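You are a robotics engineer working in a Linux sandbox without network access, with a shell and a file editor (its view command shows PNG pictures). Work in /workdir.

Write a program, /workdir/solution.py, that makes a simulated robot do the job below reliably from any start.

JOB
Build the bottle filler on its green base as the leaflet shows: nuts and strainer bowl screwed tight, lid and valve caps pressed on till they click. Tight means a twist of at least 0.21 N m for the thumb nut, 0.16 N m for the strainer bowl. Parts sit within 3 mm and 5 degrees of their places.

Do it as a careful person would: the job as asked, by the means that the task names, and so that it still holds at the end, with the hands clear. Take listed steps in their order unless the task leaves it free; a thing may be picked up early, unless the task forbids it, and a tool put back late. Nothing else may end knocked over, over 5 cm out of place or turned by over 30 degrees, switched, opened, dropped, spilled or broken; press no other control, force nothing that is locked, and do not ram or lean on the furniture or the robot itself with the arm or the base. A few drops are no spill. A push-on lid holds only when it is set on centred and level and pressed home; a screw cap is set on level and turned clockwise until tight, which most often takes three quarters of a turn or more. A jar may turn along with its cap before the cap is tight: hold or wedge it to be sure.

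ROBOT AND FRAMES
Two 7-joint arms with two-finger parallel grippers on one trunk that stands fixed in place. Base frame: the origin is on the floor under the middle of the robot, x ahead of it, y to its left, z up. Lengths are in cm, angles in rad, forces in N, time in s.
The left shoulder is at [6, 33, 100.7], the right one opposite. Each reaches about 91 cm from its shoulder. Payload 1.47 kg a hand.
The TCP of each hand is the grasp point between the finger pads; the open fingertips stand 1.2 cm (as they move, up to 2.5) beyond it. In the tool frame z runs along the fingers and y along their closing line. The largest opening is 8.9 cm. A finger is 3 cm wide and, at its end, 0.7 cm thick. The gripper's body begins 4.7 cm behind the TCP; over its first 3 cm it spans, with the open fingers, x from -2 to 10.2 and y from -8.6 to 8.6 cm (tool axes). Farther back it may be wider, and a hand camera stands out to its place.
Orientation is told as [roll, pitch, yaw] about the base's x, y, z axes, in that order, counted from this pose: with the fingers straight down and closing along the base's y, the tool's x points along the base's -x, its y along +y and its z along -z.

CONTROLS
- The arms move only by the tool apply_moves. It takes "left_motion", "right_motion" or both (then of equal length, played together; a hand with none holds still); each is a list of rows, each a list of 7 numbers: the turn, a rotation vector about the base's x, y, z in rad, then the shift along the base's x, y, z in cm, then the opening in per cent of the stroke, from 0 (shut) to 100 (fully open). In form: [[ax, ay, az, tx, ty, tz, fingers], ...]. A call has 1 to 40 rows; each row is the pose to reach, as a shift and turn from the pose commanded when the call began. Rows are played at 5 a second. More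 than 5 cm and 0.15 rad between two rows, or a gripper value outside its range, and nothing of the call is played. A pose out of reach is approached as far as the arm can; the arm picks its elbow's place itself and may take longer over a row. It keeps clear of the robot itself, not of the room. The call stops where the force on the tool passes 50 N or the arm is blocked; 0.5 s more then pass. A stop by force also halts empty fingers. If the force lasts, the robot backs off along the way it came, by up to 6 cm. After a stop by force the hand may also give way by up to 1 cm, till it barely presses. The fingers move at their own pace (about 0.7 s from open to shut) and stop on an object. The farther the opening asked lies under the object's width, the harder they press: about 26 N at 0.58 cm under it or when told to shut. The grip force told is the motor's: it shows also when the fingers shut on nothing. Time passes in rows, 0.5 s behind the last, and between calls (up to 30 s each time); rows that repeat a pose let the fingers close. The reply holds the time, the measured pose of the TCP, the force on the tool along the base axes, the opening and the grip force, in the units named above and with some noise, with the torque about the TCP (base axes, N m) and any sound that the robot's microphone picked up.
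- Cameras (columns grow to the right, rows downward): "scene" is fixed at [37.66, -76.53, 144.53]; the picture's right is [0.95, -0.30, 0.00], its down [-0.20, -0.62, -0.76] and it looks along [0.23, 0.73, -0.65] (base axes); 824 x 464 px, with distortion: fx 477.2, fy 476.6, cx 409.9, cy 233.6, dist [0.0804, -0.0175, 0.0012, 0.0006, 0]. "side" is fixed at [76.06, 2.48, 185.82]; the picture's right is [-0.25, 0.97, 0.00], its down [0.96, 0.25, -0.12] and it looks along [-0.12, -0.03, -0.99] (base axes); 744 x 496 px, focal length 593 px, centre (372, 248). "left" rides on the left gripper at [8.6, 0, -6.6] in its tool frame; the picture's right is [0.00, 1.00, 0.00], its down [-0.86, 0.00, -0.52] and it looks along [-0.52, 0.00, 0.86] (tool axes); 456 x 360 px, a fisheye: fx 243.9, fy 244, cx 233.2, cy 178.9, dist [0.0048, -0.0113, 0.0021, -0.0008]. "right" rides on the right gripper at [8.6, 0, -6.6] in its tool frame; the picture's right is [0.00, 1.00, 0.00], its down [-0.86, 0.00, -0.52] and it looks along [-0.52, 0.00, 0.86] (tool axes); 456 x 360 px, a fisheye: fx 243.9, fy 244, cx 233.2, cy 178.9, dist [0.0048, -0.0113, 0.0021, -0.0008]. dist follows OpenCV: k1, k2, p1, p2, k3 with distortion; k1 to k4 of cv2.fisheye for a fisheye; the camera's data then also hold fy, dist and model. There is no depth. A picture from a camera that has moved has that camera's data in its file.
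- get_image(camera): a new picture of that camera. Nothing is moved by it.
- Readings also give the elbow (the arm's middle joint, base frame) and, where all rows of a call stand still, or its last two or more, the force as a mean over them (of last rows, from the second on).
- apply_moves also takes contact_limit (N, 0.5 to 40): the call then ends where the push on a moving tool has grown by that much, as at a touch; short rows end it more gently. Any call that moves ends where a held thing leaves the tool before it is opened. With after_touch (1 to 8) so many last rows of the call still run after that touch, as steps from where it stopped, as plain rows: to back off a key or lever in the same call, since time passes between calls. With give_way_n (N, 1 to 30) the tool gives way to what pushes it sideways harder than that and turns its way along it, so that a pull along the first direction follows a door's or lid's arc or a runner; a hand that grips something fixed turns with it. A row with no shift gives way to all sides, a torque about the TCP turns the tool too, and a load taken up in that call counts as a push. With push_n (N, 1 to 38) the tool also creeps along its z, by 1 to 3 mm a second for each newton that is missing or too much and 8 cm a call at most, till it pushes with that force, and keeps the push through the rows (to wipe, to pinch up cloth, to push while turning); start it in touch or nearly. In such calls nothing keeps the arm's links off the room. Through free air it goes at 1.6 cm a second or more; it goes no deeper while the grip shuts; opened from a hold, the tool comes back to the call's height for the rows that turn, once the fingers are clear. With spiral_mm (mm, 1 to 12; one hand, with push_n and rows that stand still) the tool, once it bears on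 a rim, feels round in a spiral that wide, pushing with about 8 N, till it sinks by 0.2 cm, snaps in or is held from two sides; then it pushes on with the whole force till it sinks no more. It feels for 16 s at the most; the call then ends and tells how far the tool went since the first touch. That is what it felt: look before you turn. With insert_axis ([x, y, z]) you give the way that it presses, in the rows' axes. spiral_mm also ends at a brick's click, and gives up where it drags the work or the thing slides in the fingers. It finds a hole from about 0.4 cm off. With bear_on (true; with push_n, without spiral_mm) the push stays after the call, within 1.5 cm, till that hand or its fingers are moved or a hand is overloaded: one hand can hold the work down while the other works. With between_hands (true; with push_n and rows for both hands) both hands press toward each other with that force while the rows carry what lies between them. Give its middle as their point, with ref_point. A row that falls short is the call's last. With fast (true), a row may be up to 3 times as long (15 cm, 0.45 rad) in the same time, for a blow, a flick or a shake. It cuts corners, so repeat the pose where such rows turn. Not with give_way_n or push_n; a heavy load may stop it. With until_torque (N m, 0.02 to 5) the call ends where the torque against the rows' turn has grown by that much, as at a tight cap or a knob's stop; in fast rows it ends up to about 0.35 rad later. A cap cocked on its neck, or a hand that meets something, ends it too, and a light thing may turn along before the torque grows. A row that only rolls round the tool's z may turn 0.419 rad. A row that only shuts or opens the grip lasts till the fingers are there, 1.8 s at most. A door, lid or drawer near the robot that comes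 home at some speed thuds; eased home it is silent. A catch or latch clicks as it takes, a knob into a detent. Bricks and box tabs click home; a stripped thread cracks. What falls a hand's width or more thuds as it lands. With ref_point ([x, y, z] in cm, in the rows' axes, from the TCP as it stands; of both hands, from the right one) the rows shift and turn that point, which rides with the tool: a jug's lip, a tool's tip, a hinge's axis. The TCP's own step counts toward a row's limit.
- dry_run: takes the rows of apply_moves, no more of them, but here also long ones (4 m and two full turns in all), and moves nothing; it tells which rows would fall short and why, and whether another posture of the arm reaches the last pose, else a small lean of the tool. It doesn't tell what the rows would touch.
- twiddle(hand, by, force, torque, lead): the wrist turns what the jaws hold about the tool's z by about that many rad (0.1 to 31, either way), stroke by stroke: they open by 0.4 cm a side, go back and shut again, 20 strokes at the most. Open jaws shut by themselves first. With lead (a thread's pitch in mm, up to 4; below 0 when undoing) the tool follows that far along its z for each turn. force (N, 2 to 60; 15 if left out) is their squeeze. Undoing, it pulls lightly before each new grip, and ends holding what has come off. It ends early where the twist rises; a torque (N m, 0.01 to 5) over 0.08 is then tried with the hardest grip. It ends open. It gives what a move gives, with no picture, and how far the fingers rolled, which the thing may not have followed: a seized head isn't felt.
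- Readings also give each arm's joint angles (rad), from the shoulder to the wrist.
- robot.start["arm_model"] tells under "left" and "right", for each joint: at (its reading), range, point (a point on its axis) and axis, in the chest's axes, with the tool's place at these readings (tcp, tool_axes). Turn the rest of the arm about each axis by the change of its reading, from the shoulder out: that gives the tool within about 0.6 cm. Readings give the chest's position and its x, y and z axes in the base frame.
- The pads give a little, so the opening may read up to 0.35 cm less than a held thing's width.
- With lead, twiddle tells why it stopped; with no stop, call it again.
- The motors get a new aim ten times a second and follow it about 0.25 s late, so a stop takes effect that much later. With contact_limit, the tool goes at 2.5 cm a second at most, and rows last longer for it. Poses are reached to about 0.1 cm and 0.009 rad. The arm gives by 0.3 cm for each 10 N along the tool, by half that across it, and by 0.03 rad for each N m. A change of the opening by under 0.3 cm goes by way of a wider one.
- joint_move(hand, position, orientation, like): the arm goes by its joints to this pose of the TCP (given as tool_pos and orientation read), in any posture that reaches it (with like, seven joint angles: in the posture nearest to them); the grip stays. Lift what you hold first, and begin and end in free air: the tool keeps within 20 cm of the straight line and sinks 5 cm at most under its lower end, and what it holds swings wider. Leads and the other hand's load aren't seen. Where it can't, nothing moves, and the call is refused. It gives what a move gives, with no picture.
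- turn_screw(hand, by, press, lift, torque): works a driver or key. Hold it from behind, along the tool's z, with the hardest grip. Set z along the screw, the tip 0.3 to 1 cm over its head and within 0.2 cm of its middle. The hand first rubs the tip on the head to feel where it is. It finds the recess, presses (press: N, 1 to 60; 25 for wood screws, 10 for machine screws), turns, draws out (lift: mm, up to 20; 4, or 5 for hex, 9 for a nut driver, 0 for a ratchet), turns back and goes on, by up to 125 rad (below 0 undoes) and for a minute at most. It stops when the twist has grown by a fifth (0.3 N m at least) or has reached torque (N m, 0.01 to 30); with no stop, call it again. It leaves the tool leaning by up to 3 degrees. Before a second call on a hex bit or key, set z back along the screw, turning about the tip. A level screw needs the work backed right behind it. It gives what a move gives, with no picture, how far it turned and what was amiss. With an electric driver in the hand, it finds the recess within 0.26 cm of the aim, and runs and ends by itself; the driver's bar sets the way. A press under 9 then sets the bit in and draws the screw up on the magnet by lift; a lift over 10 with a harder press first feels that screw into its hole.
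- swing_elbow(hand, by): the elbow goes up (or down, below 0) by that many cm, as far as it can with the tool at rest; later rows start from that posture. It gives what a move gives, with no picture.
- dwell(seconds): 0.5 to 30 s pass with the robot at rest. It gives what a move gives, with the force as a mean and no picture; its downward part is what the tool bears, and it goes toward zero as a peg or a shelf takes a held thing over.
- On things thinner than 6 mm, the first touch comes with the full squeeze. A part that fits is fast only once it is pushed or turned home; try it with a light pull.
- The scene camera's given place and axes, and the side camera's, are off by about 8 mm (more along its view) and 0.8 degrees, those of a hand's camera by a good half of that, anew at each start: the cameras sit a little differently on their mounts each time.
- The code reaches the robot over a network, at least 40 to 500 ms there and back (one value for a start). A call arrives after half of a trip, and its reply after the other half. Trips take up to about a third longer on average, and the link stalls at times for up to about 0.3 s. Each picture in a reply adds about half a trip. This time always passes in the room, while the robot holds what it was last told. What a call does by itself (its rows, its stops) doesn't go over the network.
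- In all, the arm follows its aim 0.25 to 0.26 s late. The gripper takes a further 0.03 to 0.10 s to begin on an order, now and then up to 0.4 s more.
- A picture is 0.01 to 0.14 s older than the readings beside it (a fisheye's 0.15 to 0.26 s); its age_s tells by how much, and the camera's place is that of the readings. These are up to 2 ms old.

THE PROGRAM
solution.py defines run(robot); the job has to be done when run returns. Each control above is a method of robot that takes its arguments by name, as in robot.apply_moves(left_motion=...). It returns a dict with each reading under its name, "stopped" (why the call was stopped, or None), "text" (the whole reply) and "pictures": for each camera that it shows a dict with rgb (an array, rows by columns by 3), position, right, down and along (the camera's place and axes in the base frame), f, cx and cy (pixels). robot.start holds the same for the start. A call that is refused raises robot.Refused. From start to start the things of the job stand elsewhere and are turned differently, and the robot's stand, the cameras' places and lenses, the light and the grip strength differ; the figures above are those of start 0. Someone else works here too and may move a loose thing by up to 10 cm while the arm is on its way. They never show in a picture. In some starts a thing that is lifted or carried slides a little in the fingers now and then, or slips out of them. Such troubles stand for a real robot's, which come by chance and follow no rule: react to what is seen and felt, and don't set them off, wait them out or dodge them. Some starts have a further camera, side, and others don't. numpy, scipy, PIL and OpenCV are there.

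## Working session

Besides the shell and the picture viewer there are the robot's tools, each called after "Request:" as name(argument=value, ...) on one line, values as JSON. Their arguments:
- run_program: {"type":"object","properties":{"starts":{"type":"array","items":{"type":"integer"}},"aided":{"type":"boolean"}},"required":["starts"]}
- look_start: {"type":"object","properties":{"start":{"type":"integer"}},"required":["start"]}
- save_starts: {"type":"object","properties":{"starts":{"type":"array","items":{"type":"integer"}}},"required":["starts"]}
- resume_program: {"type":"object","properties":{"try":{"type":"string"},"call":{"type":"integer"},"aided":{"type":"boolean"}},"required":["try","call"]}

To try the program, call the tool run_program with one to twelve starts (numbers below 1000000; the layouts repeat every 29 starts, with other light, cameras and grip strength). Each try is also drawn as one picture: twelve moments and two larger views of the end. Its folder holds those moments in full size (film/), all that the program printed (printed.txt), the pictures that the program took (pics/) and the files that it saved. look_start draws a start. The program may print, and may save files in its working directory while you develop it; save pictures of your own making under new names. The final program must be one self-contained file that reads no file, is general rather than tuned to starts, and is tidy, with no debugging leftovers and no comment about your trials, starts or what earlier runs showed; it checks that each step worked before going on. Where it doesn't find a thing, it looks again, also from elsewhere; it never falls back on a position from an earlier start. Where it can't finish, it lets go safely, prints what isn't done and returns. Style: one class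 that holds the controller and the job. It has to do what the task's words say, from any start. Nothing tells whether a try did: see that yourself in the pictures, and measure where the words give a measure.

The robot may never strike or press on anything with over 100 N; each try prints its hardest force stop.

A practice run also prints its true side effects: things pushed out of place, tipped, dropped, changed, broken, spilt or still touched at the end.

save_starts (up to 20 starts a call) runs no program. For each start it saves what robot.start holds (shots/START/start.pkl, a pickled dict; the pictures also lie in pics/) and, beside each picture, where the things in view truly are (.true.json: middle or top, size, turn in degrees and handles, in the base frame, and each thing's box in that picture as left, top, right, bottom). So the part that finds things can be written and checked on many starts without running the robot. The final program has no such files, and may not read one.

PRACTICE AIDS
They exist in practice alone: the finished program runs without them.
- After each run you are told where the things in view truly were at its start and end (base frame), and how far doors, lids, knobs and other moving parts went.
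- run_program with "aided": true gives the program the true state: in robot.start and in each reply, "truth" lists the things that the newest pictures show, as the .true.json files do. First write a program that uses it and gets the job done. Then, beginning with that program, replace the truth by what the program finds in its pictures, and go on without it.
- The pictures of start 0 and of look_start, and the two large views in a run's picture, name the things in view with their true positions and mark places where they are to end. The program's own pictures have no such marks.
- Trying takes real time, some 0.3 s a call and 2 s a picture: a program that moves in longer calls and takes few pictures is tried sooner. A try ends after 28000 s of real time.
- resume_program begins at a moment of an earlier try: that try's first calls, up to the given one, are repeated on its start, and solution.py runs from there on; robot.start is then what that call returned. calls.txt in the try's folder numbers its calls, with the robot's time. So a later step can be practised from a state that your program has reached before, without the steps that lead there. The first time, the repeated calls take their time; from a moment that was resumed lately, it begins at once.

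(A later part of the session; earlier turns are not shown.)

```bash
cd /workdir; cat src/c_move.py
```

```text
    # ---------------------------------------------------------------- reach and clearance

    def spare_reach(self, hand, pose):
        """How much farther from the shoulder the arm could hold this pose."""
        wrist = pose[:3, 3] - 24.7 * pose[:3, 2] - self.shoulder[hand]
        along = wrist @ pose[:3, 2]
        return 64.9 - np.hypot(along, np.sqrt(wrist @ wrist - along ** 2) - 7.6)

    def within_reach(self, hand, pose, spare):
        inward = (self.shoulder[hand] - pose[:3, 3]) * (1, 1, 0)
        inward /= np.linalg.norm(inward)
        for _ in range(4):
            lack = spare - self.spare_reach(hand, pose)
            if lack <= 0:
                break
            pose = shifted(pose, inward * lack)
        return pose

    def gaps(self, pose, solids, points, skip=None):
        """The distances from a body at this pose to the bench and its wall, and to each thing near it."""
        points, back = place(pose, points), inverse(pose)
        low, high = points.min(0) - 4, points.max(0) + 4
        gaps = [min(points[:, 2].min() - self.bench, WALL - points[:, 1].max())]
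        for thing in self.things:
            middle, half = place(thing.pose, thing.kind.middle), np.abs(thing.pose[:3, :3]) @ thing.kind.half
            if thing is skip or (middle + half < low).any() or (middle - half > high).any():
                continue
            local = place(inverse(thing.pose), points)
            local = local[(np.abs(local - thing.kind.middle) < thing.kind.half + 4).all(1)]
            if len(local):
                gaps.append(min(distance(thing.kind.solids, local).min(),
                                distance(solids, place(back @ thing.pose, thing.kind.skin)).min()))
        return np.array(gaps)

    def clearance(self, hand, pose, load=None):
        """How near the hand, and its load, would come to anything at this pose."""
        if load is None:
            return self.gaps(pose, *hand_shape(self.opening[hand])).min()
        thing = load.thing
        return min(self.gaps(pose, *hand_shape(thing.kind.width), thing).min(),
                   self.gaps(pose @ load.grip, thing.kind.solids, thing.kind.skin, thing).min())

    # ---------------------------------------------------------------- moving

    def call(self, control, **arguments):
        """Calls the robot and keeps track of what the hand holds."""
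        reply = self.reading = getattr(self.robot, control)(**arguments)
        self.snapped |= bool(re.search(r"heard:.*(snap|click)", reply["text"]))
        if self.held:
            hand, thing = self.held.hand, self.held.thing
            thing.pose = self.measured(hand) @ self.held.grip
            if "left the tool" in reply["text"] or reply[hand + "_grip_width"] < self.held.width - 0.5:
                self.lose_held()
        return reply

    def lose_held(self):
        held, self.held = self.held, None
        print("The", held.thing.kind.name, "slipped out of the fingers.")
        self.note("slipped", held.thing)
        held.thing.missed = Record(near=held.thing.pose[:2, 3], seats=[held.origin, held.seat])
        held.thing.pose, held.thing.trace = held.origin.pose, None
        self.lose_aim(held.hand)
        self.grip(held.hand, held.width + SPREAD)
        self.rise(held.hand, 4.0)

    @staticmethod
    def miss(thing):
        thing.missed = Record(near=thing.pose[:2, 3], seats=[new_seat(thing.pose, thing.sunk)])

    def lose_aim(self, hand):
        self.aim[hand], self.samples[hand] = self.measured(hand), 1

    def play(self, hand, poses, **options):
        """Plays the poses as rows. Says whether they were played to their end with nothing lost."""
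        for first in range(0, len(poses), 22):
            part, held = poses[first:first + 22], self.held
            rows = [[*step_to(self.aim[hand], pose).tolist(), 100 * self.opening[hand] / STROKE] for pose in part]
            reply = self.call("apply_moves", **{hand + "_motion": rows}, **options)
            if reply["stopped"] or "out of reach" in reply["text"] or held is not self.held:
                self.lose_aim(hand)
                return False
            self.aim[hand] = part[-1]
        return True

    def settle(self, hand, pose):
        """Comes to rest at a pose nearby, and learns from the reading what pose is really commanded."""
        if not self.play(hand, between(self.aim[hand], pose, 1.0) + [pose]):
            return False
        self.samples[hand] = min(self.samples[hand] + 1, 5)
        self.aim[hand] = stepped(pose, step_to(pose, self.measured(hand)) / self.samples[hand])
        return True

    def grip(self, hand, opening):
        self.opening[hand] = round(float(np.clip(opening, 0, STROKE)), 2)
        self.play(hand, [self.aim[hand]] * 2)

    def lower(self, hand, pose, force, pace=0.4):
        """Goes straight to the pose until it meets something. Says whether the way was free."""
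        return self.play(hand, between(self.aim[hand], pose, pace) + [pose], contact_limit=force)

    def rise(self, hand, by):
        """Goes straight up. Where the arm is too short for that, an empty hand leans; else it stops lower."""
        start = self.aim[hand]
        yaw, tilt, roll = tool_angles(start)
        goals = [tool_frame(start[:3, 3] + UP * by, yaw, tilt + lean, roll) for lean in range(0, 1 if self.held else 22, 3)]
        goals += [shifted(start, UP * less) for less in np.arange(by, 0, -0.2)]
        goal = next((goal for goal in goals if self.spare_reach(hand, goal) > 0.3), start)
        return self.play(hand, between(start, goal, 1.2) + [goal])

    def ways(self, hand, start, goal, spare, load):
        """Ways to the goal, as lists of corners, the cheapest first. Height costs more than a detour."""
        ways = [[]]
        for level in np.arange(min(start[2, 3], goal[2, 3]), self.bench + 44, 3.0):
            over = [shifted(pose, UP * max(0.0, level - pose[2, 3])) for pose in (start, goal)]
            ways += [over[:1], over[1:], over]
            for aside in ((-6, 0, 0), (-11, 0, 0), (-20, 0, 0), (6, 0, 0), (0, 7, 0), (0, -7, 0)):
                near = [shifted(pose, aside) for pose in over]
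                ways += [[over[0], near[0], over[1]], [over[0], near[1], over[1]], [over[0], *near, over[1]],
                         [near[0], over[1]], near]
        ways = [[start] + [self.within_reach(hand, pose, spare) for pose in way] + [goal] for way in ways]

        def cost(way):
            corners = np.array([pose[:3, 3] for pose in way])
            over_edge = load is not None and corners[:, 0].min() < min(start[0, 3], goal[0, 3], FRONT + 5)
            return (np.linalg.norm(np.diff(corners, axis=0), axis=1).sum() + corners[:, 2].max() + 0.5 * len(way)
                    + 100 * over_edge + 1000 * (corners[1:, 0].min() < 38))

        return sorted(ways, key=cost)

    def route(self, hand, start, goal, load):
        """The poses along a short way that is clear and within reach, or None."""
        spare = min(2.0, self.spare_reach(hand, start), self.spare_reach(hand, goal))
        ends = [(pose[:3, 3], self.clearance(hand, pose, load)) for pose in (start, goal)]
        known = {}

        def is_clear(pose, margin):
            needed = min([margin] + [gap - 0.25 + 0.25 * np.linalg.norm(pose[:3, 3] - at) for at, gap in ends])
            return self.clearance(hand, pose, load) > needed

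        def leg_is_clear(a, b, margin):
            key = a.tobytes(), b.tobytes(), margin
            if key not in known:
                poses = between(a, b, min(1.5, 1.5 * margin), 0.07)
                known[key] = all(is_clear(self.within_reach(hand, poses[index], spare), margin)
                                 for index in self.random.permutation(len(poses)))
            return known[key]

        ways = self.ways(hand, start, goal, spare, load)
        for margin in (3.0, 2.0, 1.0, 0.6)[load is None:]:
            for way in ways:
                legs = [(a, b) for a, b in zip(way, way[1:]) if not np.allclose(a, b)]
                if all(leg_is_clear(a, b, margin) for a, b in legs):
                    path = [start]
                    for a, b in legs:
                        for pose in between(a, b, 3.0 if load else 4.4):
                            path += between(path[-1], self.within_reach(hand, pose, spare), 4.8, 0.148)
                        path.append(path[-1])
                    return path[1:]
        return None

    def travel(self, hand, goal):
        """Takes the empty hand to the goal, rising first if it is hemmed in. Says whether it got there."""
        path = self.route(hand, self.aim[hand], goal, None)
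        if path is None and self.clearance(hand, self.aim[hand]) < 2 and self.rise(hand, 3.0):
            path = self.route(hand, self.aim[hand], goal, None)
        return path is not None and self.play(hand, path) and self.settle(hand, goal)

    def rest_pose(self, hand):
        return tool_frame(self.shoulder[hand] * (1, 1.25, 0) + (47, 0, self.bench + 31), 180)

    def elbow_turn(self, hand):
        """How far the elbow has wandered from its place on top of the arm, in rad."""
        return abs(self.reading[hand + "_joint angles"][2])

    def straighten(self, hand):
        """Goes to the rest pose by the joints, which brings the elbow back on top."""
        self.call("joint_move", hand=hand, position=self.rest_pose(hand)[:3, 3].tolist(),
                  orientation=[0, 0, np.pi], like=[0, 0.2, 0, 1.7, 0, 1.7, 0])
        self.lose_aim(hand)

    def park(self, hand):
        goal = self.rest_pose(hand)
        there = np.linalg.norm(goal[:3, 3] - self.aim[hand][:3, 3]) < 3 or self.travel(hand, goal)
        if not there:
            self.rise(hand, 3.0)
            self.travel(hand, self.within_reach(hand, tool_frame([*self.aim[hand][:2, 3], goal[2, 3]], 180), 6.0))
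            if self.aim[hand][2, 3] < goal[2, 3] - 1:
                raise RuntimeError(f"the {hand} hand can't get clear")
        if not there or self.elbow_turn(hand) > 0.25:
            self.straighten(hand)

    def take_over(self, hand, opening):
        """Clears the bench for one hand, and makes that hand ready."""
        self.park(HANDS[1 - HANDS.index(hand)])
        if self.elbow_turn(hand) > 0.7:
            self.park(hand)
        self.opening[hand] = round(opening, 2)

    # ---------------------------------------------------------------- looking about

    def look_at(self, hand, target, yaw=180, away=34.0, slant=26):
        """A picture of a point from the clear and reachable place that is nearest to a yaw and a tilt, or None."""
        self.take_over(hand, STROKE)
        options = [(turn, tilt) for turn in range(90, 271, 30) for tilt in (15, 25, 35, 45, 55)]
        for turn, tilt in sorted(options, key=lambda option: abs(option[0] - yaw) + 2 * abs(option[1] - slant)):
            pose = tool_frame((0, 0, 0), turn, tilt)
            eye = pose @ self.mount[hand]
            pose = shifted(pose, target - place(eye, (0, -0.08 * away, away)))
            if self.spare_reach(hand, pose) > 2 and self.clearance(hand, pose) > 2.5 and self.travel(hand, pose):
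                return self.look(hand)
        return None

    def sweep(self, yaw):
        """Pictures that cover the bench."""
        views = []
        for hand, side, targets in (("left", 1, ((62, 34), (77, 28), (78, 4), (60, 2))),
                                    ("right", -1, ((62, -40), (66, -22), (78, -6)))):
            views += [self.look_at(hand, np.array([x, y, self.bench]), 180 + side * (yaw - 180)) for x, y in targets]
        return [view for view in views if view]

    def search(self, views, wanted, fallen=False):
        """Finds things in the views, and sweeps the bench from other sides for those that don't show."""
        for yaw in (None, 120, 240, 180):
            if yaw:
                views[:] = self.sweep(yaw)
            lacking = [sort.name for sort, count in wanted if not self.find(views, sort, count, fallen)]
            if not lacking:
                return
        raise RuntimeError("can't find the " + ", ".join(lacking))

    def fill_rack(self):
        rack = self.all_of(RACK)[0]
        self.things += [new_thing(sort, rack.pose @ frame(at), sunk) for sort, at, sunk in RACK_SLOTS]

    def survey(self):
        """Calibrates the cameras and finds everything on the bench."""
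        for hand in HANDS:
            self.straighten(hand)
        views = self.sweep(180)
        self.search(views, [(BASE, 1), (RACK, 1)])
        self.base = self.all_of(BASE)[0]
        self.fill_rack()
        close = []
        for hand, side in (("right", -1), ("left", 1)):
            self.take_over(hand, STROKE)
            for x, y, z, yaw, tilt in ((0, 11, 16, -90, 30), (0, 7, 13, -10, 25), (-4.5, 7, 14, 60, 0),
                                       (-6.5, 5, 16, 120, -20)):
                if self.travel(hand, tool_frame(place(self.base.pose, (x, side * y, z)), 180 + side * yaw, tilt)):
                    close.append(self.look(hand))
        self.calibrate(views + close)
        for hand in HANDS:
            self.aim[hand] = shifted(self.aim[hand], self.arm_error[hand])
        self.things = [self.base]
        self.search(views, [(LEAFLET, 1), (RACK, 1)])
        self.fill_rack()
        self.search(views, LOOSE)

    def take_stock(self, view):
        """Marks the loose things that this view doesn't show where they were."""
        for thing in self.things:
            if not thing.built and not thing.missed:
                share = self.colour_share(view, thing, thing.pose)
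                if share is not None and share < 0.2 and self.confirm([view], thing) is None:
                    self.note("missed", thing, share)
                    self.miss(thing)

    def confirm(self, views, thing, by_edges_alone=0.68):
        """The pose of a thing near where it is thought to be, if edges and colour bear it out."""
        result = self.fit_shifted(views, thing)
        shares = [self.colour_share(view, thing, result.pose) for view in views]
        share = max((share for share in shares if share is not None), default=0.0)
        self.note("confirm", thing, result, share)
        return result.pose if result.agree > (0.52 if share > 0.35 else by_edges_alone) else None

    def try_seats(self, views, thing):
        """Looks whether a missed thing stands in one of the seats where it may be."""
        for seat in thing.missed.seats:
            pose = self.confirm(views, new_thing(thing.kind, shifted(seat.pose, -seat.drop * UP)), 1.0)
            if pose is not None:
                thing.pose, thing.sunk, thing.missed = pose, seat.depth + seat.drop, None
                return

    def find_missed(self):
        """Looks for the things that aren't where they were: round about, then over the whole bench."""
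        while any(thing.missed for thing in self.things):
            thing = next(thing for thing in self.things if thing.missed)
            x, y = thing.missed.near
            hand = "left" if y > 0 else "right"
            target = np.array([max(x, FRONT + 6), y, self.bench + 2])
            views = [self.look_at(hand, target, yaw, 28.0, slant) for yaw, slant in ((120, 45), (180, 25), (240, 45))]
            views = [view for view in views if view]
            for view in views:
                self.take_stock(view)
            for other in self.things:
                if other.missed:
                    self.try_seats(views, other)
            if thing.missed:
                known = sum(not other.missed for other in self.all_of(thing.kind))
                self.search(views, [(thing.kind, known + 1)], fallen=True)
            self.note("found", thing)
```

```bash
cd /workdir; sed -n 1,260p src/d_job.py
```

```text
    # ---------------------------------------------------------------- choosing grasps

    @staticmethod
    def grasps(thing, seat):
        """Tool poses in the thing's frame that suit how it rests now and how it is to rest, each with a cost."""
        sort, leans = thing.kind, (lean_of(thing.pose), lean_of(seat.pose))
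        if max(leans) < 45:
            return [(grasp_frame(sort.width, sort.hold_above, tilt), (tilt / 16) ** 2) for tilt in seat.tilts]
        end, low = (frame((0, 0, sort.height), (180, 0, 0)), 0.3) if max(leans) > 135 else (np.eye(4), sort.pinch)
        return [(end @ grasp_frame(sort.width, low, tilt, sideways=True), 0.0) for tilt in (80, 72, 65, 58, -30)]

    @staticmethod
    def headroom(thing, pose, tool):
        """How far the open hand has to rise until its fingertips are clear of the thing's top."""
        tips = place(tool, hand_shape(thing.kind.width + SPREAD)[1])[:, 2].min()
        return place(pose, thing.kind.skin)[:, 2].max() - tips + 1.0

    def stance_cost(self, hand, thing, pose, grasp, depth):
        """How awkward it is for the open hand to stand round the thing at this pose and to rise from there."""
        tool, before = pose @ grasp, thing.pose
        yaw, _, roll = tool_angles(tool)
        spare = min(self.spare_reach(hand, shifted(tool, UP * up)) for up in (0, depth + 0.8))
        if abs(yaw - 180) > 130 or abs(roll) > 6 or spare < 0.5:
            return np.inf
        rise = max(depth + 0.8, self.headroom(thing, pose, tool))
        spare = min(spare, self.spare_reach(hand, shifted(tool, UP * rise)))
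        cost = 0.5 * max(0.0, 3 - spare) ** 2 + abs(yaw - 180) / 300
        thing.pose = pose
        for share in (0, 0.35, 0.7, 1):
            gaps = self.gaps(shifted(tool, UP * rise * share), *hand_shape(thing.kind.width + SPREAD))
            cost += (np.maximum(0, 1.8 - gaps) ** 2).sum() / (1 + 3 * share) if gaps.min() > 0.1 else np.inf
            if np.isinf(cost):
                break
        thing.pose = before
        return cost

    def can_carry(self, plan):
        start = shifted(plan.thing.pose, UP * (plan.thing.sunk + 1.5)) @ plan.grasp
        goal = shifted(plan.seat.pose @ plan.turn, UP * (plan.seat.depth + 0.8)) @ plan.grasp
        load = Record(thing=plan.thing, grip=inverse(plan.grasp))
        return self.route(plan.hand, self.within_reach(plan.hand, start, 0.3), goal, load) is not None

    def plan(self, thing, seat, whim=0.0):
        """The cheapest way to take the thing and put it in the seat, or None. A whim varies the choice."""
        sort, options = thing.kind, []
        yaws = np.arange(0, 360, 10) if sort.turns is None else np.unique((90 + np.array(sort.turns + (180,))) % 360)
        turn = (yaws[None] - yaws[:, None]) % 360

        def first_sound(limit):
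            options.sort(key=lambda option: option.cost)
            while options and options[0].cost < limit:
                option = options.pop(0)
                if self.can_carry(option):
                    return option
            return None

        for grasp, price in self.grasps(thing, seat):
            best = first_sound(price + 4)
            if best:
                return best
            grasps = [frame(turn=(0, 0, yaw)) @ grasp for yaw in yaws]
            for hand in seat.hands:
                take = np.array([self.stance_cost(hand, thing, thing.pose, each, thing.sunk) for each in grasps])
                if np.isinf(take.min()):
                    continue
                put = np.array([self.stance_cost(hand, thing, seat.pose, each, seat.depth) for each in grasps])
                cost = take[:, None] + put + np.minimum(turn, 360 - turn) / 300 + price
                cost += whim * (self.random.random() + self.random.random((len(yaws), 1)) + self.random.random(len(yaws)))
                if sort.turns is not None:
                    cost[~np.isin(turn, sort.turns)] = np.inf
                i, k = np.unravel_index(cost.argmin(), cost.shape)
                options.append(Record(thing=thing, hand=hand, grasp=grasps[i], seat=seat, cost=cost[i, k],
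                                      turn=frame(turn=(0, 0, turn[i, k]))))
        return first_sound(np.inf)

    def free_spots(self, thing, hand, rest):
        """Places on the bench, well apart, with room for the thing resting so. Those come first that are
        near, and that this hand reaches from straight above."""
        spots, chosen = [], []
        for x in np.arange(FRONT + 6, FRONT + 16, 3.0):
            for y in np.arange(-52, 48, 2.5):
                pose = frame((x, y, self.bench)) @ rest
                room = min(self.gaps(pose, thing.kind.solids, thing.kind.skin, thing)[1:], default=5.0)
                spare = self.spare_reach(hand, tool_frame((x, y, self.bench + 8), 180))
                if room > 3.5 and (x < 62 or abs(y) > 24):
                    away = np.linalg.norm(pose[:2, 3] - thing.pose[:2, 3])
                    spots.append((away + 30 * max(0.0, 5 - room) + 100 * (spare < 4), pose))
        for _, pose in sorted(spots, key=lambda spot: spot[0]):
            if all(np.linalg.norm(pose[:2, 3] - other[:2, 3]) > 7 for other in chosen):
                chosen.append(pose)
        return chosen

    def better_seats(self, thing, hand):
        """Where a thing can go that can't be built in from where it is: upright if it can be, else lying
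        across the bench, from where it can be stood up."""
        sort, lean = thing.kind, lean_of(thing.pose)
        if sort is SPOUT:
            for slot in self.all_of(RACK)[0].pose @ [frame(at) for part, at, _ in RACK_SLOTS if part is SPOUT]:
                if all(np.linalg.norm(other.pose[:3, 3] - slot[:3, 3]) > 2 for other in self.all_of(SPOUT)):
                    yield new_seat(slot, 6.0)
        elif lean < 135:
            yield from (new_seat(spot) for spot in self.free_spots(thing, hand, np.eye(4)))
        if lean > 45:
            for yaw in (90, -90):
                rest = frame(turn=(0, 0, yaw)) @ resting(sort, sort.leans[1])
                yield from (new_seat(spot) for spot in self.free_spots(thing, hand, rest)[:4])

    # ---------------------------------------------------------------- taking and putting

    def pick(self, plan):
        """Looks at the thing from above, grips it and lifts it. Says whether the hand holds it."""
        hand, thing, sort = plan.hand, plan.thing, plan.thing.kind
        expected = thing.pose
        above = UP * max(3.0, self.headroom(thing, expected, expected @ plan.grasp))
        self.take_over(hand, sort.width + SPREAD)
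        if not self.travel(hand, self.within_reach(hand, shifted(expected @ plan.grasp, above), 0.5)):
            return False
        view = self.look(hand)
        self.take_stock(view)
        pose = None if thing.missed else self.confirm([view], thing)
        if pose is None:
            self.miss(thing)
            return False
        thing.pose = pose
        self.note("pick", hand, thing)
        if any(other.missed for other in self.things) or np.abs(step_to(expected, thing.pose)[3:]).max() > 1.0:
            return False
        pose = thing.pose @ plan.grasp
        if not (self.settle(hand, self.within_reach(hand, shifted(pose, above), 0.3)) and self.lower(hand, pose, 8, 0.5)):
            self.rise(hand, above[2])
            return False
        self.settle(hand, pose)
        if not self.take_hold(plan):
            self.grip(hand, sort.width + SPREAD)
            self.rise(hand, above[2])
            return False
        self.rise(hand, thing.sunk + 1.5)
        thing.sunk = 0.0
        return self.held is not None

    def take_hold(self, plan):
        """Shuts the fingers on the thing. Says whether their opening and a picture show it held as planned."""
        hand, thing, pose = plan.hand, plan.thing, plan.thing.pose
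        self.grip(hand, thing.kind.width - 0.9)
        width, view = self.reading[hand + "_grip_width"], self.look(hand)
        _, turn, _, x, _, z = step_to(np.eye(4), inverse(self.tool(view)) @ pose @ plan.grasp)
        self.held = Record(thing=thing, hand=hand, grip=nudge([x, 0, z, 0, turn, 0]) @ inverse(plan.grasp),
                           width=width, seat=plan.seat, origin=new_seat(pose, thing.sunk))
        seen = self.fit_held(view)
        self.note("gripped", width, self.reading[hand + "_finger_force"], thing, seen)
        if abs(width - thing.kind.width + 0.1) > 0.35 or (seen.agree < 0.52 and seen.count > 30):
            self.held = None
            return False
        thing.pose = self.tool(view) @ self.held.grip
        thing.trace = self.traced(view, thing, seen.pose)
        return True

    def fit_held(self, view, slide=0.0):
        """Fits the held thing, which can only slide and turn between the pads, near this much lower down."""
        thing, tool = self.held.thing, self.tool(view)
        axes = tool @ frame((0, 0, fingertip(thing.kind.width) - 0.7))
        doubt = np.array([0.35, 0.02, 0.3, 0, 0.12, 0] if slide else [0.2, 0.02, 0.25, 0, 0.04, 0])
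        return self.fit([view], thing, doubt, axes, shifted(tool @ self.held.grip, -slide * UP), loyal=0.08)

    def check_grip(self):
        """Measures how the thing sits in the fingers now. Says whether that is as before."""
        held = self.held
        view = self.look(held.hand)
        result = self.fit_held(view)
        if result.agree < 0.68:
            slid = max((self.fit_held(view, slide) for slide in np.arange(0.01, 3.2, 0.4)), key=lambda fit: fit.agree)
            result = slid if slid.agree > result.agree + 0.08 else result
        grip = inverse(self.tool(view)) @ result.pose
        change = step_to(held.grip, grip)
        self.note("held", held.thing, self.reading[held.hand + "_grip_width"], change * (57, 57, 57, 1, 1, 1), result.agree)
        if result.agree < 0.4 or (np.linalg.norm(change[3:]) < 0.2 and np.linalg.norm(change[:3]) < 0.04):
            return True
        held.grip, held.thing.pose = grip, result.pose
        return False

    def carry(self, hand, pose):
        """Carries the held thing to a pose. It may slide on the way, so the grip is checked before each
        narrow stretch, and those are gone by feel. Says whether it got there."""
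        path = None
        for _ in range(9):
            if not self.check_grip() or path is None:
                path = self.route(hand, self.aim[hand], pose @ inverse(self.held.grip), self.held)
            done = False
            if path:
                near = np.array([self.clearance(hand, step, self.held) < 2.5 for step in [self.aim[hand]] + path])
                narrow = near[:-1] | near[1:]
                head = np.append(narrow, False).argmin()
                tail = head + np.append(narrow[head:], True).argmax()
                done = self.play(hand, path[:head], contact_limit=6) and self.play(hand, path[head:tail])
                path = path[tail:]
            if done and not path:
                return True
            if not done:
                path = None
                if not self.held or not self.rise(hand, 1.5):
                    break
        return False

    def seating(self, seat):
        """How high the held thing stands over its seat, whether it is level with it, and whether it is in."""
        self.check_grip()
        pose = self.held.thing.pose
        height, level = pose[2, 3] - seat.pose[2, 3], lean_of(inverse(seat.pose) @ pose) < (1.5 if seat.tray else 5.0)
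        return height, level, self.snapped or (level and -0.4 - seat.drop < height <= seat.slack)

    def put(self, plan):
        """Carries the held thing to its seat and sets it in, feeling for the way if it meets a rim."""
        hand, seat, thing = plan.hand, plan.seat, plan.thing
        goal, self.held.seat, self.snapped = seat.pose @ plan.turn, seat, False

        def tool_at(height):
            return shifted(goal, UP * height) @ inverse(self.held.grip)

        if not (self.carry(hand, shifted(goal, UP * (seat.depth + 0.8))) and self.settle(hand, self.aim[hand])):
            return False
        for _ in range(4):
            self.check_grip()
            if not self.settle(hand, tool_at(seat.depth + 0.5)):
                return False
            self.lower(hand, tool_at(-0.6), 5, 0.2)
            if not self.held:
                return False
            self.note("down", thing, step_to(goal, thing.pose) * (57, 57, 57, 1, 1, 1), self.reading[hand + "_wrist_force"])
            height, level, seated = self.seating(seat)
            if level and height > seat.slack and not seated:
                self.play(hand, [self.aim[hand]] * 2, push_n=8, spiral_mm=5, insert_axis=[0, 0, -1])
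                self.lose_aim(hand)
                if not self.held:
                    return False
                self.note("felt", thing, step_to(goal, thing.pose) * (57, 57, 57, 1, 1, 1), self.reading[hand + "_wrist_force"])
                height, level, seated = self.seating(seat)
                if seated:
                    self.settle(hand, stepped(self.aim[hand], step_to(self.aim[hand], tool_at(max(height, 0))) / 2))
            if seated:
                return self.held is not None
            if seat.tray and not level:
                low_end = thing.pose[:3, 2] * (1, 1, 0)
                goal = shifted(goal, 0.15 * low_end / np.linalg.norm(low_end))
            if not self.rise(hand, seat.depth + 0.8 - height):
                return False
        return False

    def let_go(self, hand, thing, seat):
        """Opens the hand, lifts it clear and measures how the thing stands in its seat."""
        self.held, thing.trace, thing.sunk = None, None, seat.depth
        thing.pose = shifted(seat.pose, (thing.pose[:3, 3] - seat.pose[:3, 3]) * (0.5, 0.5, 0))
        self.grip(hand, thing.kind.width + SPREAD)
        self.rise(hand, max(3.0, self.headroom(thing, thing.pose, self.aim[hand])))
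        self.settle(hand, self.aim[hand])
        thing.pose = shifted(thing.pose, -seat.drop * UP)
        view = self.look(hand)
        turning = 0.01 * (thing.kind.turns is not None or lean_of(seat.pose) > 45)
        level = self.fit([view], thing, np.array([0.12, 0.12, 0, 0, 0, turning]))
        free = self.fit([view], thing, np.array([0.2, 0.2, 0.2, 0.02, 0.02, turning]), start=level.pose)
```

```bash
cd /workdir; sed -n 261,470p src/d_job.py; cat src/z_dev.py; cat build.py
```

```text
        self.note("placed", thing, level, free, seat.pose)
        if seat.tray and lean_of(free.pose) > 1.6 and free.agree > max(level.agree + 0.15, 0.58):
            thing.pose = free.pose
        elif level.agree > 0.45 and free.agree > 0.58:
            thing.pose = level.pose
        else:
            self.miss(thing)

    def put_away(self, plan):
        """Sets a thing that didn't go into its seat down again, resting as it was taken."""
        thing = plan.thing
        for seat in self.better_seats(thing, plan.hand):
            for yaw in sorted(thing.kind.turns or range(0, 360, 30), key=lambda yaw: min(yaw, 360 - yaw)):
                other = Record(thing=thing, hand=plan.hand, seat=seat, turn=frame(turn=(0, 0, yaw)))
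                grasp = other.turn @ inverse(self.held.grip)
                if self.stance_cost(plan.hand, thing, seat.pose, grasp, seat.depth) < np.inf:
                    if self.put(other):
                        self.let_go(plan.hand, thing, seat)
                    if not self.held:
                        return
                    break
        raise RuntimeError("can't set the " + thing.kind.name + " down")

    def carry_out(self, plan):
        """Moves a thing as planned and fastens it. Says whether it is then seen in its seat."""
        thing, seat = plan.thing, plan.seat
        self.note("plan", plan.hand, thing, thing.pose @ plan.grasp, seat.pose @ plan.turn @ plan.grasp, plan.cost)
        if not (self.pick(plan) and self.put(plan)):
            if self.held:
                self.put_away(plan)
            return False
        self.checkpoint(plan=plan)
        unfastened = new_seat(shifted(seat.pose, UP * (thing.pose[2, 3] - seat.pose[2, 3])), seat.depth)
        fast = seat.fasten is None or seat.fasten(plan)
        if not thing.missed:
            self.let_go(plan.hand, thing, seat if fast else unfastened)
        self.find_missed()
        off = inverse(seat.pose) @ shifted(thing.pose, seat.drop * UP)
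        return fast and np.linalg.norm(off[:3, 3]) < 0.4 and lean_of(off) < 1.6

    def rearrange(self, thing, hand, whim):
        """Moves a thing to a handier place. Says whether it then stands upright there."""
        plan = next(filter(None, (self.plan(thing, seat, whim) for seat in self.better_seats(thing, hand))), None)
        if plan is None:
            raise RuntimeError("can't get hold of the " + thing.kind.name)
        return self.carry_out(plan) and lean_of(thing.pose) < 45

    def install(self, sort, seat):
        """Takes a loose thing of this sort and builds it in. Once one is chosen, it stays with that one."""
        self.find_missed()
        loose = self.all_of(sort, built=False)
        for attempt in range(8):
            plans = [self.plan(thing, seat, 0.5 * attempt) for thing in loose]
            plan = min(filter(None, plans), key=lambda plan: plan.cost, default=None)
            if plan and self.carry_out(plan):
                plan.thing.built = True
                return
            loose = [plan.thing if plan else min(loose, key=lambda thing: thing.pose[0, 3])]
            if not plan:
                self.rearrange(loose[0], seat.hands[0], 0.5 * attempt)
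            self.find_missed()
        raise RuntimeError("can't fit the " + sort.name)

    # ---------------------------------------------------------------- fastening

    def twiddle(self, hand, by, pitch, **options):
        """Turns what is between the jaws along its thread. Says how far, and whether the twist stopped it."""
        text = self.call("twiddle", hand=hand, by=by, force=20, lead=10 * pitch * np.sign(by), **options)["text"]
        self.lose_aim(hand)
        self.note("twiddle", self.measured(hand), self.reading[hand + "_grip_width"])
        rolled = re.search(r"rolled: *(-?[\d.]+)", text)
        return abs(float(rolled.group(1))) if rolled else 0.0, "rose to the torque" in text

    def screw_tight(self, torque, pitch, thread, plan):
        """Turns the held part down its thread. Says whether it went all the way and then took the torque
        twice running. If not, it is undone again."""
        hand, thing = plan.hand, plan.thing
        bottom = np.array([*thing.pose[:2, 3], plan.seat.pose[2, 3] + plan.grasp[2, 3]])
        self.held, travel, stops = None, 0.0, 0
        self.grip(hand, thing.kind.width + SPREAD)
        while stops < 2 and travel < 1.8 * thread:
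            self.settle(hand, tool_frame(bottom + UP * max(0.0, thread - travel), tool_angles(self.aim[hand])[0]))
            rolled, stopped = self.twiddle(hand, 14, pitch, torque=torque)
            stops = (stops if rolled < 1.5 else 0) + stopped
            travel += pitch * max(rolled, 0.0 if stopped else 4.0) / (2 * np.pi)
        tight = stops == 2 and travel > 0.75 * thread
        if not tight:
            self.twiddle(hand, -min(31.0, 2 * np.pi * travel / pitch + 3), pitch)
            self.grip(hand, thing.kind.width + SPREAD)
        self.settle(hand, tool_frame(self.aim[hand][:3, 3], 180))
        return tight

    def press_home(self, plan):
        """Presses the held part down; if the grip is too weak for that, with the fingertips on its top.
        Says whether it was heard to snap on."""
        hand, thing, sort = plan.hand, plan.thing, plan.thing.kind
        for force in (12, 20):
            if self.held and not self.snapped:
                self.lower(hand, shifted(self.aim[hand], -0.7 * UP), force, 0.1)
                self.note("pressed", thing, self.reading[hand + "_wrist_force"], self.reading[hand + "_finger_force"])
        if self.held and not self.snapped:
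            self.held = None
            yaw, tilt, _ = tool_angles(self.aim[hand])
            top = sort.solids[0, 2] + sort.solids[0, 5]
            over = frame(plan.seat.pose[:3, 3], (0, 0, yaw)) @ grasp_frame(0.4 * sort.width, top + 1.0, tilt)
            self.grip(hand, sort.width + SPREAD)
            if self.settle(hand, over):
                self.grip(hand, 0.4 * sort.width)
                self.lower(hand, shifted(over, -2.0 * UP), 25, 0.1)
                self.note("fingertips", self.measured(hand), over, self.reading[hand + "_wrist_force"])
                self.settle(hand, over)
        return self.snapped

    # ---------------------------------------------------------------- the job

    def built_at(self, sort, y):
        """The built thing of this sort that is nearest to this place along the base."""
        at = place(self.base.pose, (0, y, 0))
        return min(self.all_of(sort, built=True), key=lambda thing: np.linalg.norm(thing.pose[:2, 3] - at[:2]))

    def toward_plan(self, pose, y):
        """The pose drawn a little toward its place on the base, so that the play of the parts doesn't add up."""
        return shifted(pose, (place(self.base.pose, (0, y, 0)) - pose[:3, 3]) * (0.35, 0.35, 0))

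    def add(self, sort, holder, y, offset, z, depth, **options):
        """Builds a part in at this place along the base: at an offset and a height on its holder."""
        self.install(sort, new_seat(self.toward_plan(self.built_at(holder, y).pose @ frame((0, offset, z)), y),
                                    depth, **options))

    def fetch_nuts(self):
        """Brings the nuts to the front while the way over the base is still open."""
        for nut, hand in zip(sorted(self.all_of(NUT), key=lambda nut: -nut.pose[1, 3]), HANDS):
            for attempt in range(6):
                self.find_missed()
                if self.rearrange(nut, hand, 0.5 * attempt):
                    break

    def add_manifold(self):
        left, right = (place(self.toward_plan(self.built_at(COLUMN, y).pose, y), (0, 0, 13)) for y in SOCKETS.values())
        yaw = np.degrees(np.arctan2(right[0] - left[0], left[1] - right[1]))
        self.install(MANIFOLD, new_seat(frame((left + right) / 2, (0, 0, yaw)), 4.0))

    def steps(self):
        """The job in the leaflet's order: what is to be done, and how."""
        middle = STATIONS[1]
        yield "survey", self.survey
        yield "drip pan", partial(self.add, PAN, BASE, middle, middle, PLATE, 0.55, slack=0.3, tray=True)
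        yield "bottle nest", partial(self.add, NEST, PAN, middle, 0, 0.4, 1.4, tray=True)
        for y in STATIONS:
            yield "bottle", partial(self.add, BOTTLE, NEST, y, y - middle, 0.4, 2.4)
        yield "fetching the nuts", self.fetch_nuts
        for y in SOCKETS.values():
            yield "column", partial(self.add, COLUMN, BASE, y, y, PLATE, 3.2)
        yield "manifold", self.add_manifold
        for hand, y in SOCKETS.items():
            yield "thumb nut", partial(self.add, NUT, COLUMN, y, 0, 15.55, 1.45, hands=[hand], tilts=[0], slack=1.2,
                                       fasten=partial(self.screw_tight, 0.3, 0.125, 0.76))
        yield "strainer bowl", partial(self.add, BOWL, MANIFOLD, INLET, INLET, 2.55, 1.25, hands=["left"], tilts=[0],
                                       slack=0.95, fasten=partial(self.screw_tight, 0.24, 0.2, 0.6))
        yield "strainer", partial(self.add, STRAINER, BOWL, INLET, 0, 3.3, 2.6, slack=0.8, drop=1.35)
        yield "lid", partial(self.add, LID, BOWL, INLET, 0, 5.1, 0.9, slack=0.55, fasten=self.press_home)
        for y in STATIONS[::-1]:
            yield "spout", partial(self.add, SPOUT, MANIFOLD, y, y, 2.55 - 6.0, 6.0)
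        for y in STATIONS[::-1]:
            yield "valve cap", partial(self.add, CAP, SPOUT, y, 0, 7.4, 1.2, slack=0.6, fasten=self.press_home)
        yield "last look", self.inspect

    def inspect(self):
        """Looks the finished filler over from the front. Parts that other parts hide were checked as they went in."""
        views = [self.look_at(hand, place(self.base.pose, (0, y, 12)), 180, 28.0, 55) for hand, y in zip(HANDS, (6, -6))]
        views = [view for view in views if view]
        for thing in self.things:
            if thing.kind.width:
                result = self.fit(views, thing, np.array([0.1, 0.1, 0.1, 0, 0, 0]))
                self.note("inspected", thing, result)
                if result.count > 40 and result.agree < 0.4:
                    print("The", thing.kind.name, "doesn't show in its place.")

    def withdraw(self):
        """Sets down what is still held, and takes the hands clear."""
        if self.held:
            hand, thing = self.held.hand, self.held.thing
            self.lower(hand, shifted(self.aim[hand], UP * (self.bench - 0.5 - thing.pose[2, 3])), 4)
            self.held = None
            self.grip(hand, thing.kind.width + SPREAD)
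        for hand in HANDS:
            self.park(hand)

    def work(self):
        """Does the job. Where it can't finish, it lets go safely and prints what isn't done."""
        steps = list(self.steps())
        try:
            for _, step in steps[self.done:]:
                step()
                self.done += 1
                self.checkpoint()
            print("Done: the bottle filler is built.")
        except Exception as trouble:
            self.note("Trace", __import__("traceback").format_exc()[-500:])
            print(f"Not done ({trouble}):", ", ".join(name for name, _ in steps[self.done:]))
        try:
            self.withdraw()
        except Exception as trouble:
            print(f"Not done ({trouble}): taking the hands clear")


def run(robot):
    BottleFiller(robot).work()


# ---- development only
import pickle, base64, time as _time, warnings; warnings.simplefilter("ignore")
np.set_printoptions(suppress=True, precision=2, linewidth=220)
QUIET = {"candidate", "view"}
def _show(x):
    if isinstance(x, Record):
        if hasattr(x, "kind"): return "%s %s%s" % (x.kind.name, _show(x.pose), _true(x))
        return "[%s agree %.2f n %d%s]" % (_show(x.pose), x.agree, x.count, " col %.2f shown %.2f" % (x.colour, x.shown) if hasattr(x, "colour") else "")
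    if isinstance(x, np.ndarray) and x.shape == (4, 4):
        if x[2, 2] < -0.3: return "%s ytr %s" % (x[:3, 3], np.round(tool_angles(x), 1))
        return "%s rpy %s" % (x[:3, 3], np.round(Rotation.from_matrix(x[:3, :3]).as_euler("xyz", degrees=True), 1))
    if isinstance(x, float): return "%.2f" % x
    return str(x)
TRUTH = {"now": [], "all": {}}
NAMES = {'sample bottle': 'bottle', 'filler column': 'column', 'filling spout': 'spout'}
def _true(x):
    c = place(x.pose, (0, 0, x.kind.height / 2))
    ts = [t for t in TRUTH["now"] if NAMES.get(t["name"], t["name"]) == x.kind.name]
    if not ts: return ""
    t = min(ts, key=lambda t: np.linalg.norm(c - t["centre"]))
    d = t["centre"] - c
    return " {T%s y%.0f t%s}" % (d, t["yaw"] + 90, t.get("tilt")) if np.linalg.norm(d) < 12 else ""
def print(*a):
    import builtins
    with open("log.txt", "a") as f: builtins.print(*a, file=f)
    if str(a[0]).startswith(("The", "Trace", "cpu", "Not", "Done")): builtins.print(*a)
if "geo" in globals(): del print
def _note(self, *a):
    if a[0] not in QUIET: print("#%d" % getattr(self.robot, "n", 0), "%.0fs" % (self.reading or {}).get("time_s", 0), *[_show(x) for x in a])
BottleFiller.note = _note
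KINDS = {k.name: k for k in (BASE, LEAFLET, RACK, PAN, NEST, BOTTLE, COLUMN, MANIFOLD, NUT, BOWL, STRAINER, LID, SPOUT, CAP)}
class Spy:
    def __init__(s, r, n=0): s.r = r; s.n = n; s.start = s.last = r.start; s.Refused = r.Refused
    def __getattr__(s, name):
        f = getattr(s.r, name)
        def g(**k):
            s.n += 1
            out = f(**k)
            if name == "get_image" and out.get("truth") is not None:
                t = out["truth"]; TRUTH["now"] = t["things"] if isinstance(t, dict) else t
                with open("truth.pkl", "ab") as ff: pickle.dump((s.n, TRUTH["now"]), ff)
            if name == "get_image":
                h = k["camera"]
                with open("views.pkl", "ab") as ff: pickle.dump((s.n, [s.last[h + x] for x in ("_tool_pos", "_orientation", "_grip_width")]), ff)
            else:
                s.last = out
                with open("arms.pkl", "ab") as ff: pickle.dump((s.n, {k: v for k, v in out.items() if k not in ("pictures", "truth")}), ff)
                extra = [l for l in out["text"].split("\n") if not l.startswith(("left", "right", "chest", "time_s"))]
                if extra: print("#%d   > %s" % (s.n, " | ".join(extra)))
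            return out
        return g
class _P(pickle.Pickler):
    def persistent_id(s, o):
        if isinstance(o, Record) and hasattr(o, "hold_above"): return o.name
        if isinstance(o, BottleFiller): return "self"
        if type(o).__name__ == "method": return "method " + o.__name__
class _U(pickle.Unpickler):
    def persistent_load(s, n): return getattr(s.j, n[7:]) if n.startswith("method ") else KINDS[n]
def _checkpoint(self, **extra):
    d = {k: v for k, v in self.__dict__.items() if k not in ("robot", "reading", "views")}
    d["dev"] = extra
    if hasattr(self.robot, "n"):
        try:
            with open("state_%04d.pkl" % self.robot.n, "wb") as f: _P(f).dump(d)
        except Exception as e: print("Trace checkpoint", e)
BottleFiller.checkpoint = _checkpoint
def _upto(self, n):
    for _, step in list(self.steps())[self.done:n]:
        step(); self.done += 1; self.checkpoint()
BottleFiller.upto = _upto
_carry = BottleFiller.carry
def _dropping(self, hand, pose):
    thing = self.held.thing
    todo = getattr(self, "drop", {}).get(thing.kind.name)
    if todo and not getattr(thing, "dropped", False):
        share = todo.pop(0); thing.dropped = True
        if share is not None:
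            path = self.route(hand, self.aim[hand], pose @ inverse(self.held.grip), self.held)
            k = max(1, int(share * len(path)))
            if k > 3: self.play(hand, path[:k - 3])
            part = path[max(0, k - 3):k + 3]
            rows = [[*step_to(self.aim[hand], p).tolist(), 100 * (self.opening[hand] if i < len(part) - 4 else thing.kind.width + 1.2) / STROKE] for i, p in enumerate(part)]
            self.call("apply_moves", **{hand + "_motion": rows})
            self.note("DROPPED", thing)
            if self.held: self.lose_held()
            self.checkpoint()
            return False
    return _carry(self, hand, pose)
BottleFiller.carry = _dropping
def _chaos(self, n, **drop):
    if drop: self.drop = {k.replace("_", " "): list(v) for k, v in drop.items()}
    for name, step in list(self.steps())[self.done:n]:
        try: step()
        except Exception as e:
            import traceback; print("Trace %d " % self.robot.n + name + " " + traceback.format_exc()[-300:])
            self.checkpoint()
            if self.held: self.withdraw()
            self.things = [t for t in self.things if not t.missed]
        self.done += 1; self.checkpoint()
BottleFiller.chaos = _chaos
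def restore(robot, blob):
    import io
    j = BottleFiller.__new__(BottleFiller)
    u = _U(io.BytesIO(blob)); u.j = j; j.__dict__.update(u.load()); j.robot = robot; j.reading = robot.start
    return j
RESUME = None
FRESH = "j.work()"
def run(robot):
    if RESUME:
        j = restore(Spy(robot, RESUME[0]), base64.b64decode(RESUME[1]))
        code = RESUME[2]
    else:
        j = BottleFiller(Spy(robot)); code = FRESH
    try:
        exec(code, {**globals(), "j": j})
    except Exception:
        import traceback; print("Trace " + traceback.format_exc()[-600:]); j.checkpoint()
    print("cpu", _time.process_time(), "sim", j.reading["time_s"], "calls", j.robot.n)
"""build.py [run call [code-or-file]]  -> solution.py with the development aids"""
import sys,glob,base64,os
s=''.join(open(f).read() for f in sorted(glob.glob('/workdir/src/[a-z]_*.py')))
if len(sys.argv)==2: s=s.replace('FRESH = "j.work()"','FRESH = %r'%sys.argv[1])
if len(sys.argv)>2:
    f=[f for f in sorted(glob.glob('/workdir/runs/%s/state_*.pkl'%sys.argv[1])) if int(f[-8:-4])<=int(sys.argv[2])][-1]
    code=sys.argv[3] if len(sys.argv)>3 else "j.work()"
    if os.path.exists(code): code=open(code).read()
    s=s.replace('RESUME = None','RESUME = %r'%((int(sys.argv[2]),base64.b64encode(open(f,'rb').read()).decode(),code),))
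open('/workdir/solution.py','w').write(s)
compile(s,'solution.py','exec')
```

```bash
cd /workdir; cat dev.py; cat pv.py; cat sh.py; cat ed.py; cat mock.py; ls runs | tail -20; ls runs/024_start36 | head -50
```

```text
import glob,time,sys,json,pickle
import geo
exec(''.join(open(f).read() for f in sorted(glob.glob('/workdir/src/[a-z]_*.py'))))
np.set_printoptions(suppress=True,precision=2,linewidth=200)
def mk(s=0):
    return BottleFiller(Record(start=geo.start(s),Refused=RuntimeError))
MOUNT0=np.array([[0,-.8556,-.5177,8.6],[1,0,0,0],[0,-.5177,.8556,-6.6],[0,0,0,1.]]); MOUNT0[:3,:3]=Rotation.from_matrix(MOUNT0[:3,:3]).as_matrix()
def F(j,f,opening=8.9):
    """a view from a picture file alone"""
    pic=geo.load(f); return j.make_view('left' if 'left' in f else 'right',pic,j.camera_pose(pic)@inverse(MOUNT0),opening)
def stream(f):
    out={}
    with open(f,'rb') as f:
        while True:
            try: n,t=pickle.load(f); out[n]=t
            except EOFError: return out
def overlay(j,v,things,s=2,crop=None,gain=1.4,label=''):
    im=cv2.resize(np.clip(v.lens['rgb'][:,:,::-1]*float(gain),0,255).astype(np.uint8),None,fx=s,fy=s,interpolation=cv2.INTER_CUBIC)
    for t in things:
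        e=j.visible_edges(v,t,t.pose)
        for u in j.project(v,place(t.pose,e[:,:3])): cv2.circle(im,tuple(np.round(((u+.5)*s-.5)*16).astype(int).tolist()),13,(0,255,0) if t.kind.colour in('red','orange') else (255,0,255),-1,cv2.LINE_AA,4)
    if crop:
        u=((j.project(v,place(things[0].pose,things[0].kind.solids[0,:3]))+.5)*s)
        im=cv2.getRectSubPix(im,(crop,crop),(float(u[0]),float(u[1])))
    cv2.putText(im,label,(3,12),0,.45,(0,255,255),1)
    return im
def sheet(ims,out='v/a.png',cols=2):
    ims=list(ims)
    while len(ims)%cols: ims.append(ims[0]*0)
    cv2.imwrite(out,np.vstack([np.hstack(ims[i:i+cols]) for i in range(0,len(ims),cols)]))
import io
def rundir(run,s=None): return sorted(glob.glob(f'/workdir/runs/{run:03d}_'+('*' if s is None else f'start{s}')))[0]
def state(d,call=None):
    fs=sorted(glob.glob(d+'/state_*.pkl'))
    f=[f for f in fs if call is None or int(f[-8:-4])<=call]
    f=f[-1] if f else fs[0]
    j=restore(Record(start=None,Refused=RuntimeError),open(f,'rb').read())
    for t in j.things:
        t.kind=KINDS[t.kind.name]
    if hasattr(j,'mount_error'): j.mount={h:MOUNT0@j.mount_error[h] for h in HANDS}; j.snapped=False
    return j
def picfile(d,call):
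    calls=[int(l.split()[0]) for l in open(d+'/calls.txt') if 'get_image' in l]
    fs=[f for f in sorted(glob.glob(d+'/pics/*.png')) if '/000_' not in f]
    return fs[calls.index(call)-(len(calls)-len(fs))]
def P(j,d,call,opening=8.9):
    import os
    f=picfile(d,call)
    if not os.path.exists(d+'/views.pkl'): return F(j,f,opening)
    p,o,w=stream(d+'/views.pkl')[call]
    return j.make_view('left' if 'left' in f else 'right',geo.load(f),tool_frame(p,*np.degrees(o)[::-1]),w)
"""pv.py RUNDIR call call ... : pictures of these calls (nearest earlier get_image) with the model drawn in"""
from dev import *
d=glob.glob('/workdir/runs/'+sys.argv[1])[0]
V=sorted(stream(d+'/views.pkl'))
ims=[]
for a in sys.argv[2:]:
    n=max(v for v in V if v<=int(a.rstrip('m'))); j=state(d,n+12); v=P(j,d,n)
    ims.append(overlay(j,v,[t for t in j.things if not t.missed and t.kind.width] if a.endswith('m') else [],s=1.4,gain=1.2,label=str(n)))
sheet(ims,cols=min(3,len(ims)))
import sys,re
# compact view of a log: sh.py dir [regex] [from] [to]
d=sys.argv[1]; pat=sys.argv[2] if len(sys.argv)>2 else '.'; a=int(sys.argv[3]) if len(sys.argv)>3 else 0; b=int(sys.argv[4]) if len(sys.argv)>4 else 10**9
import glob
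for f in sorted(glob.glob('/workdir/runs/'+d+'/log.txt')):
  print('==',f.split('/')[-2])
  n=0
  for l in open(f):
    m=re.match(r'#(\d+)',l); n=int(m.group(1)) if m else n
    if not(a<=n<=b) or not re.search(pat,l): continue
    l=l.rstrip().replace('the force on the tool changed by as much as was asked; the commanded pose now lies on the row\'s line, as far along as the tool got','TOUCH').replace('np.float64','')
    l=re.sub(r' rpy \[ *-?0\. +-?0\. +(\S+) *\]',r' y\1',l); l=re.sub(r' +',' ',l).replace('[ ','[').replace(' ]',']').replace(' rpy ',' ').replace(' agree ',' a')
    l=re.sub(r'(\.\d\d)\d+',r'\1',l)
    print(l[:300])
def sub(p,a,b,n=1):
    p='/workdir/src/'+p; s=open(p).read(); assert s.count(a)>=1,(p,a); assert n is None or s.count(a)==n,(p,a,s.count(a)); open(p,'w').write(s.replace(a,b))
def between(p,a,b,new):
    p='/workdir/src/'+p; s=open(p).read(); i=s.index(a); k=s.index(b,i) if b else len(s); open(p,'w').write(s[:i]+new+s[k:])
"""kinematic dry run of the planner on the worlds of runs: mock.py RUNGLOB..."""
from ev import *
import dev
class Fake:
    Refused=RuntimeError
    def __init__(s,j): s.j=j; s.pose={h:j.rest_pose(h) for h in HANDS}; s.t=0; s.open={h:8.9 for h in HANDS}
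    def reply(s):
        r={'stopped':None,'text':'rolled: 0.1 rose to the torque','time_s':s.t}
        for h in HANDS:
            y,t,ro=np.radians(tool_angles(s.pose[h])); r[h+'_orientation']=[ro,t,y]; r[h+'_tool_pos']=s.pose[h][:3,3]
            r[h+'_grip_width']=s.open[h]; r[h+'_joint angles']=[0]*7; r[h+'_finger_force']=0; r[h+'_wrist_force']=r[h+'_torque']=[0,0,0]
        return r
    def apply_moves(s,left_motion=None,right_motion=None,**o):
        h='left' if left_motion else 'right'; rows=np.array(left_motion or right_motion)
        d=np.diff(np.vstack([np.zeros(7),rows]),axis=0)
        assert np.linalg.norm(d[:,3:6],axis=1).max()<=5
        ps=[s.pose[h]]+[stepped(s.pose[h],r[:6]) for r in rows]
        assert max(np.linalg.norm(step_to(a,b)[:3]) for a,b in zip(ps,ps[1:]))<=.15
        sp=min(s.j.spare_reach(h,p) for p in ps)
        if sp<0.2: print('  SPARE',sp)
        s.pose[h]=ps[-1]; s.t+=.2*len(rows)+.8
        if o.get('contact_limit')==5 and (len(rows)==1 or np.allclose(rows[-1],rows[-2])): s.pose[h]=shifted(ps[-1],UP*.6); s.j.touch=True
        o=rows[-1,6]*.089
        s.open[h]=o+.9 if s.j.held or abs(o-s.open[h]+.9+SPREAD)<.05 or (abs(o+.9-s.open[h])<.05) else o
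        r=s.reply()
        if s.j.__dict__.pop('touch',0): r['stopped']='touch'
        return r
    def twiddle(s,**k): return s.reply()
class Mock(BottleFiller):
    def look(s,h): return Record(at=s.measured(h))
    def tool(s,v): return v.at
    def take_stock(s,v): pass
    def confirm(s,v,t,needed=0): return t.pose
    def fit(s,v,t,doubt,axes=None,start=None,loyal=0): return Record(pose=t.pose if start is None else start,agree=1,count=1)
    def traced(s,*a): return None
    def press_home(s,p): return True
    def screw_tight(s,*a): return True
    def checkpoint(s,**k):
        b=io.BytesIO(); dev._P(b).dump(k); restore(Record(start=0),b.getvalue())
    def note(s,*a):
        if a[0]=='plan': print('%4.0f'%s.robot.t,a[1],a[2].kind.name,a[2].pose[:2,3].round(0),'take',tool_angles(a[3])[:2].round(0),'put',tool_angles(a[4])[:2].round(0),'cost %.1f'%a[5],end=' ')
        if a[0]=='placed': print('->',a[1].pose[:3,3].round(0),'cpu %.1f'%(time.process_time()-s.t0),s.info); s.t0=time.process_time(); s.info=''
    def route(s,h,a,g,load):
        p=super().route(h,a,g,load)
        if p is None: print('(no route%s)'%(' PLANNED' if load is None or load is s.held else ''),end=' ')
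        elif s.held:
            P=np.array([(q@s.held.grip)[:3,3] for q in p]); s.info='len %.0f maxz %.0f minx %.0f gap %.1f'%(np.linalg.norm(np.diff(P,axis=0),axis=1).sum(),P[:,2].max()-74,P[:,0].min(),min(s.clearance(h,q,load) for q in p[3:-4] or p))
        return p
def world(d):
    j=state(d,51); j.__class__=Mock; j.arm_error={h:np.zeros(3) for h in HANDS}
    j.robot=Fake(j); j.reading=j.robot.reply(); j.aim=dict(j.robot.pose); j.done=1; j.t0=time.process_time(); j.info=''
    return j
def go(d):
    import contextlib
    b=io.StringIO()
    with contextlib.redirect_stdout(b):
        j=world(d); print('START',d[-12:])
        try: j.upto(21)
        except Exception:
            import traceback; print(traceback.format_exc())
    return b.getvalue()
if __name__=='__main__':
    with Pool(2) as p:
        for m in p.imap(go,[d for a in sys.argv[1:] for d in sorted(glob.glob('/workdir/runs/'+a))]): print(m,flush=True)
019_start24
019_start25
020_start25
021_start25
022_start25
022_start26
022_start27
022_start28
023_start26
023_start27
024_start29
024_start30
024_start31
024_start32
024_start33
024_start34
024_start35
024_start36
024_start37
024_start38
arms.pkl
calls.txt
film
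film.png
log.txt
pics
printed.txt
solution.py
state_0056.pkl
state_0079.pkl
state_0083.pkl
state_0105.pkl
state_0109.pkl
state_0129.pkl
state_0133.pkl
state_0153.pkl
state_0157.pkl
state_0177.pkl
state_0181.pkl
state_0201.pkl
state_0228.pkl
state_0232.pkl
state_0253.pkl
state_0257.pkl
state_0277.pkl
state_0281.pkl
state_0304.pkl
state_0308.pkl
state_0328.pkl
state_0342.pkl
state_0363.pkl
state_0377.pkl
state_0398.pkl
state_0410.pkl
state_0429.pkl
state_0433.pkl
state_0456.pkl
state_0462.pkl
state_0483.pkl
state_0487.pkl
state_0508.pkl
state_0512.pkl
state_0533.pkl
state_0537.pkl
state_0557.pkl
state_0561.pkl
state_0581.pkl
state_0585.pkl
truth.pkl
views.pkl
```

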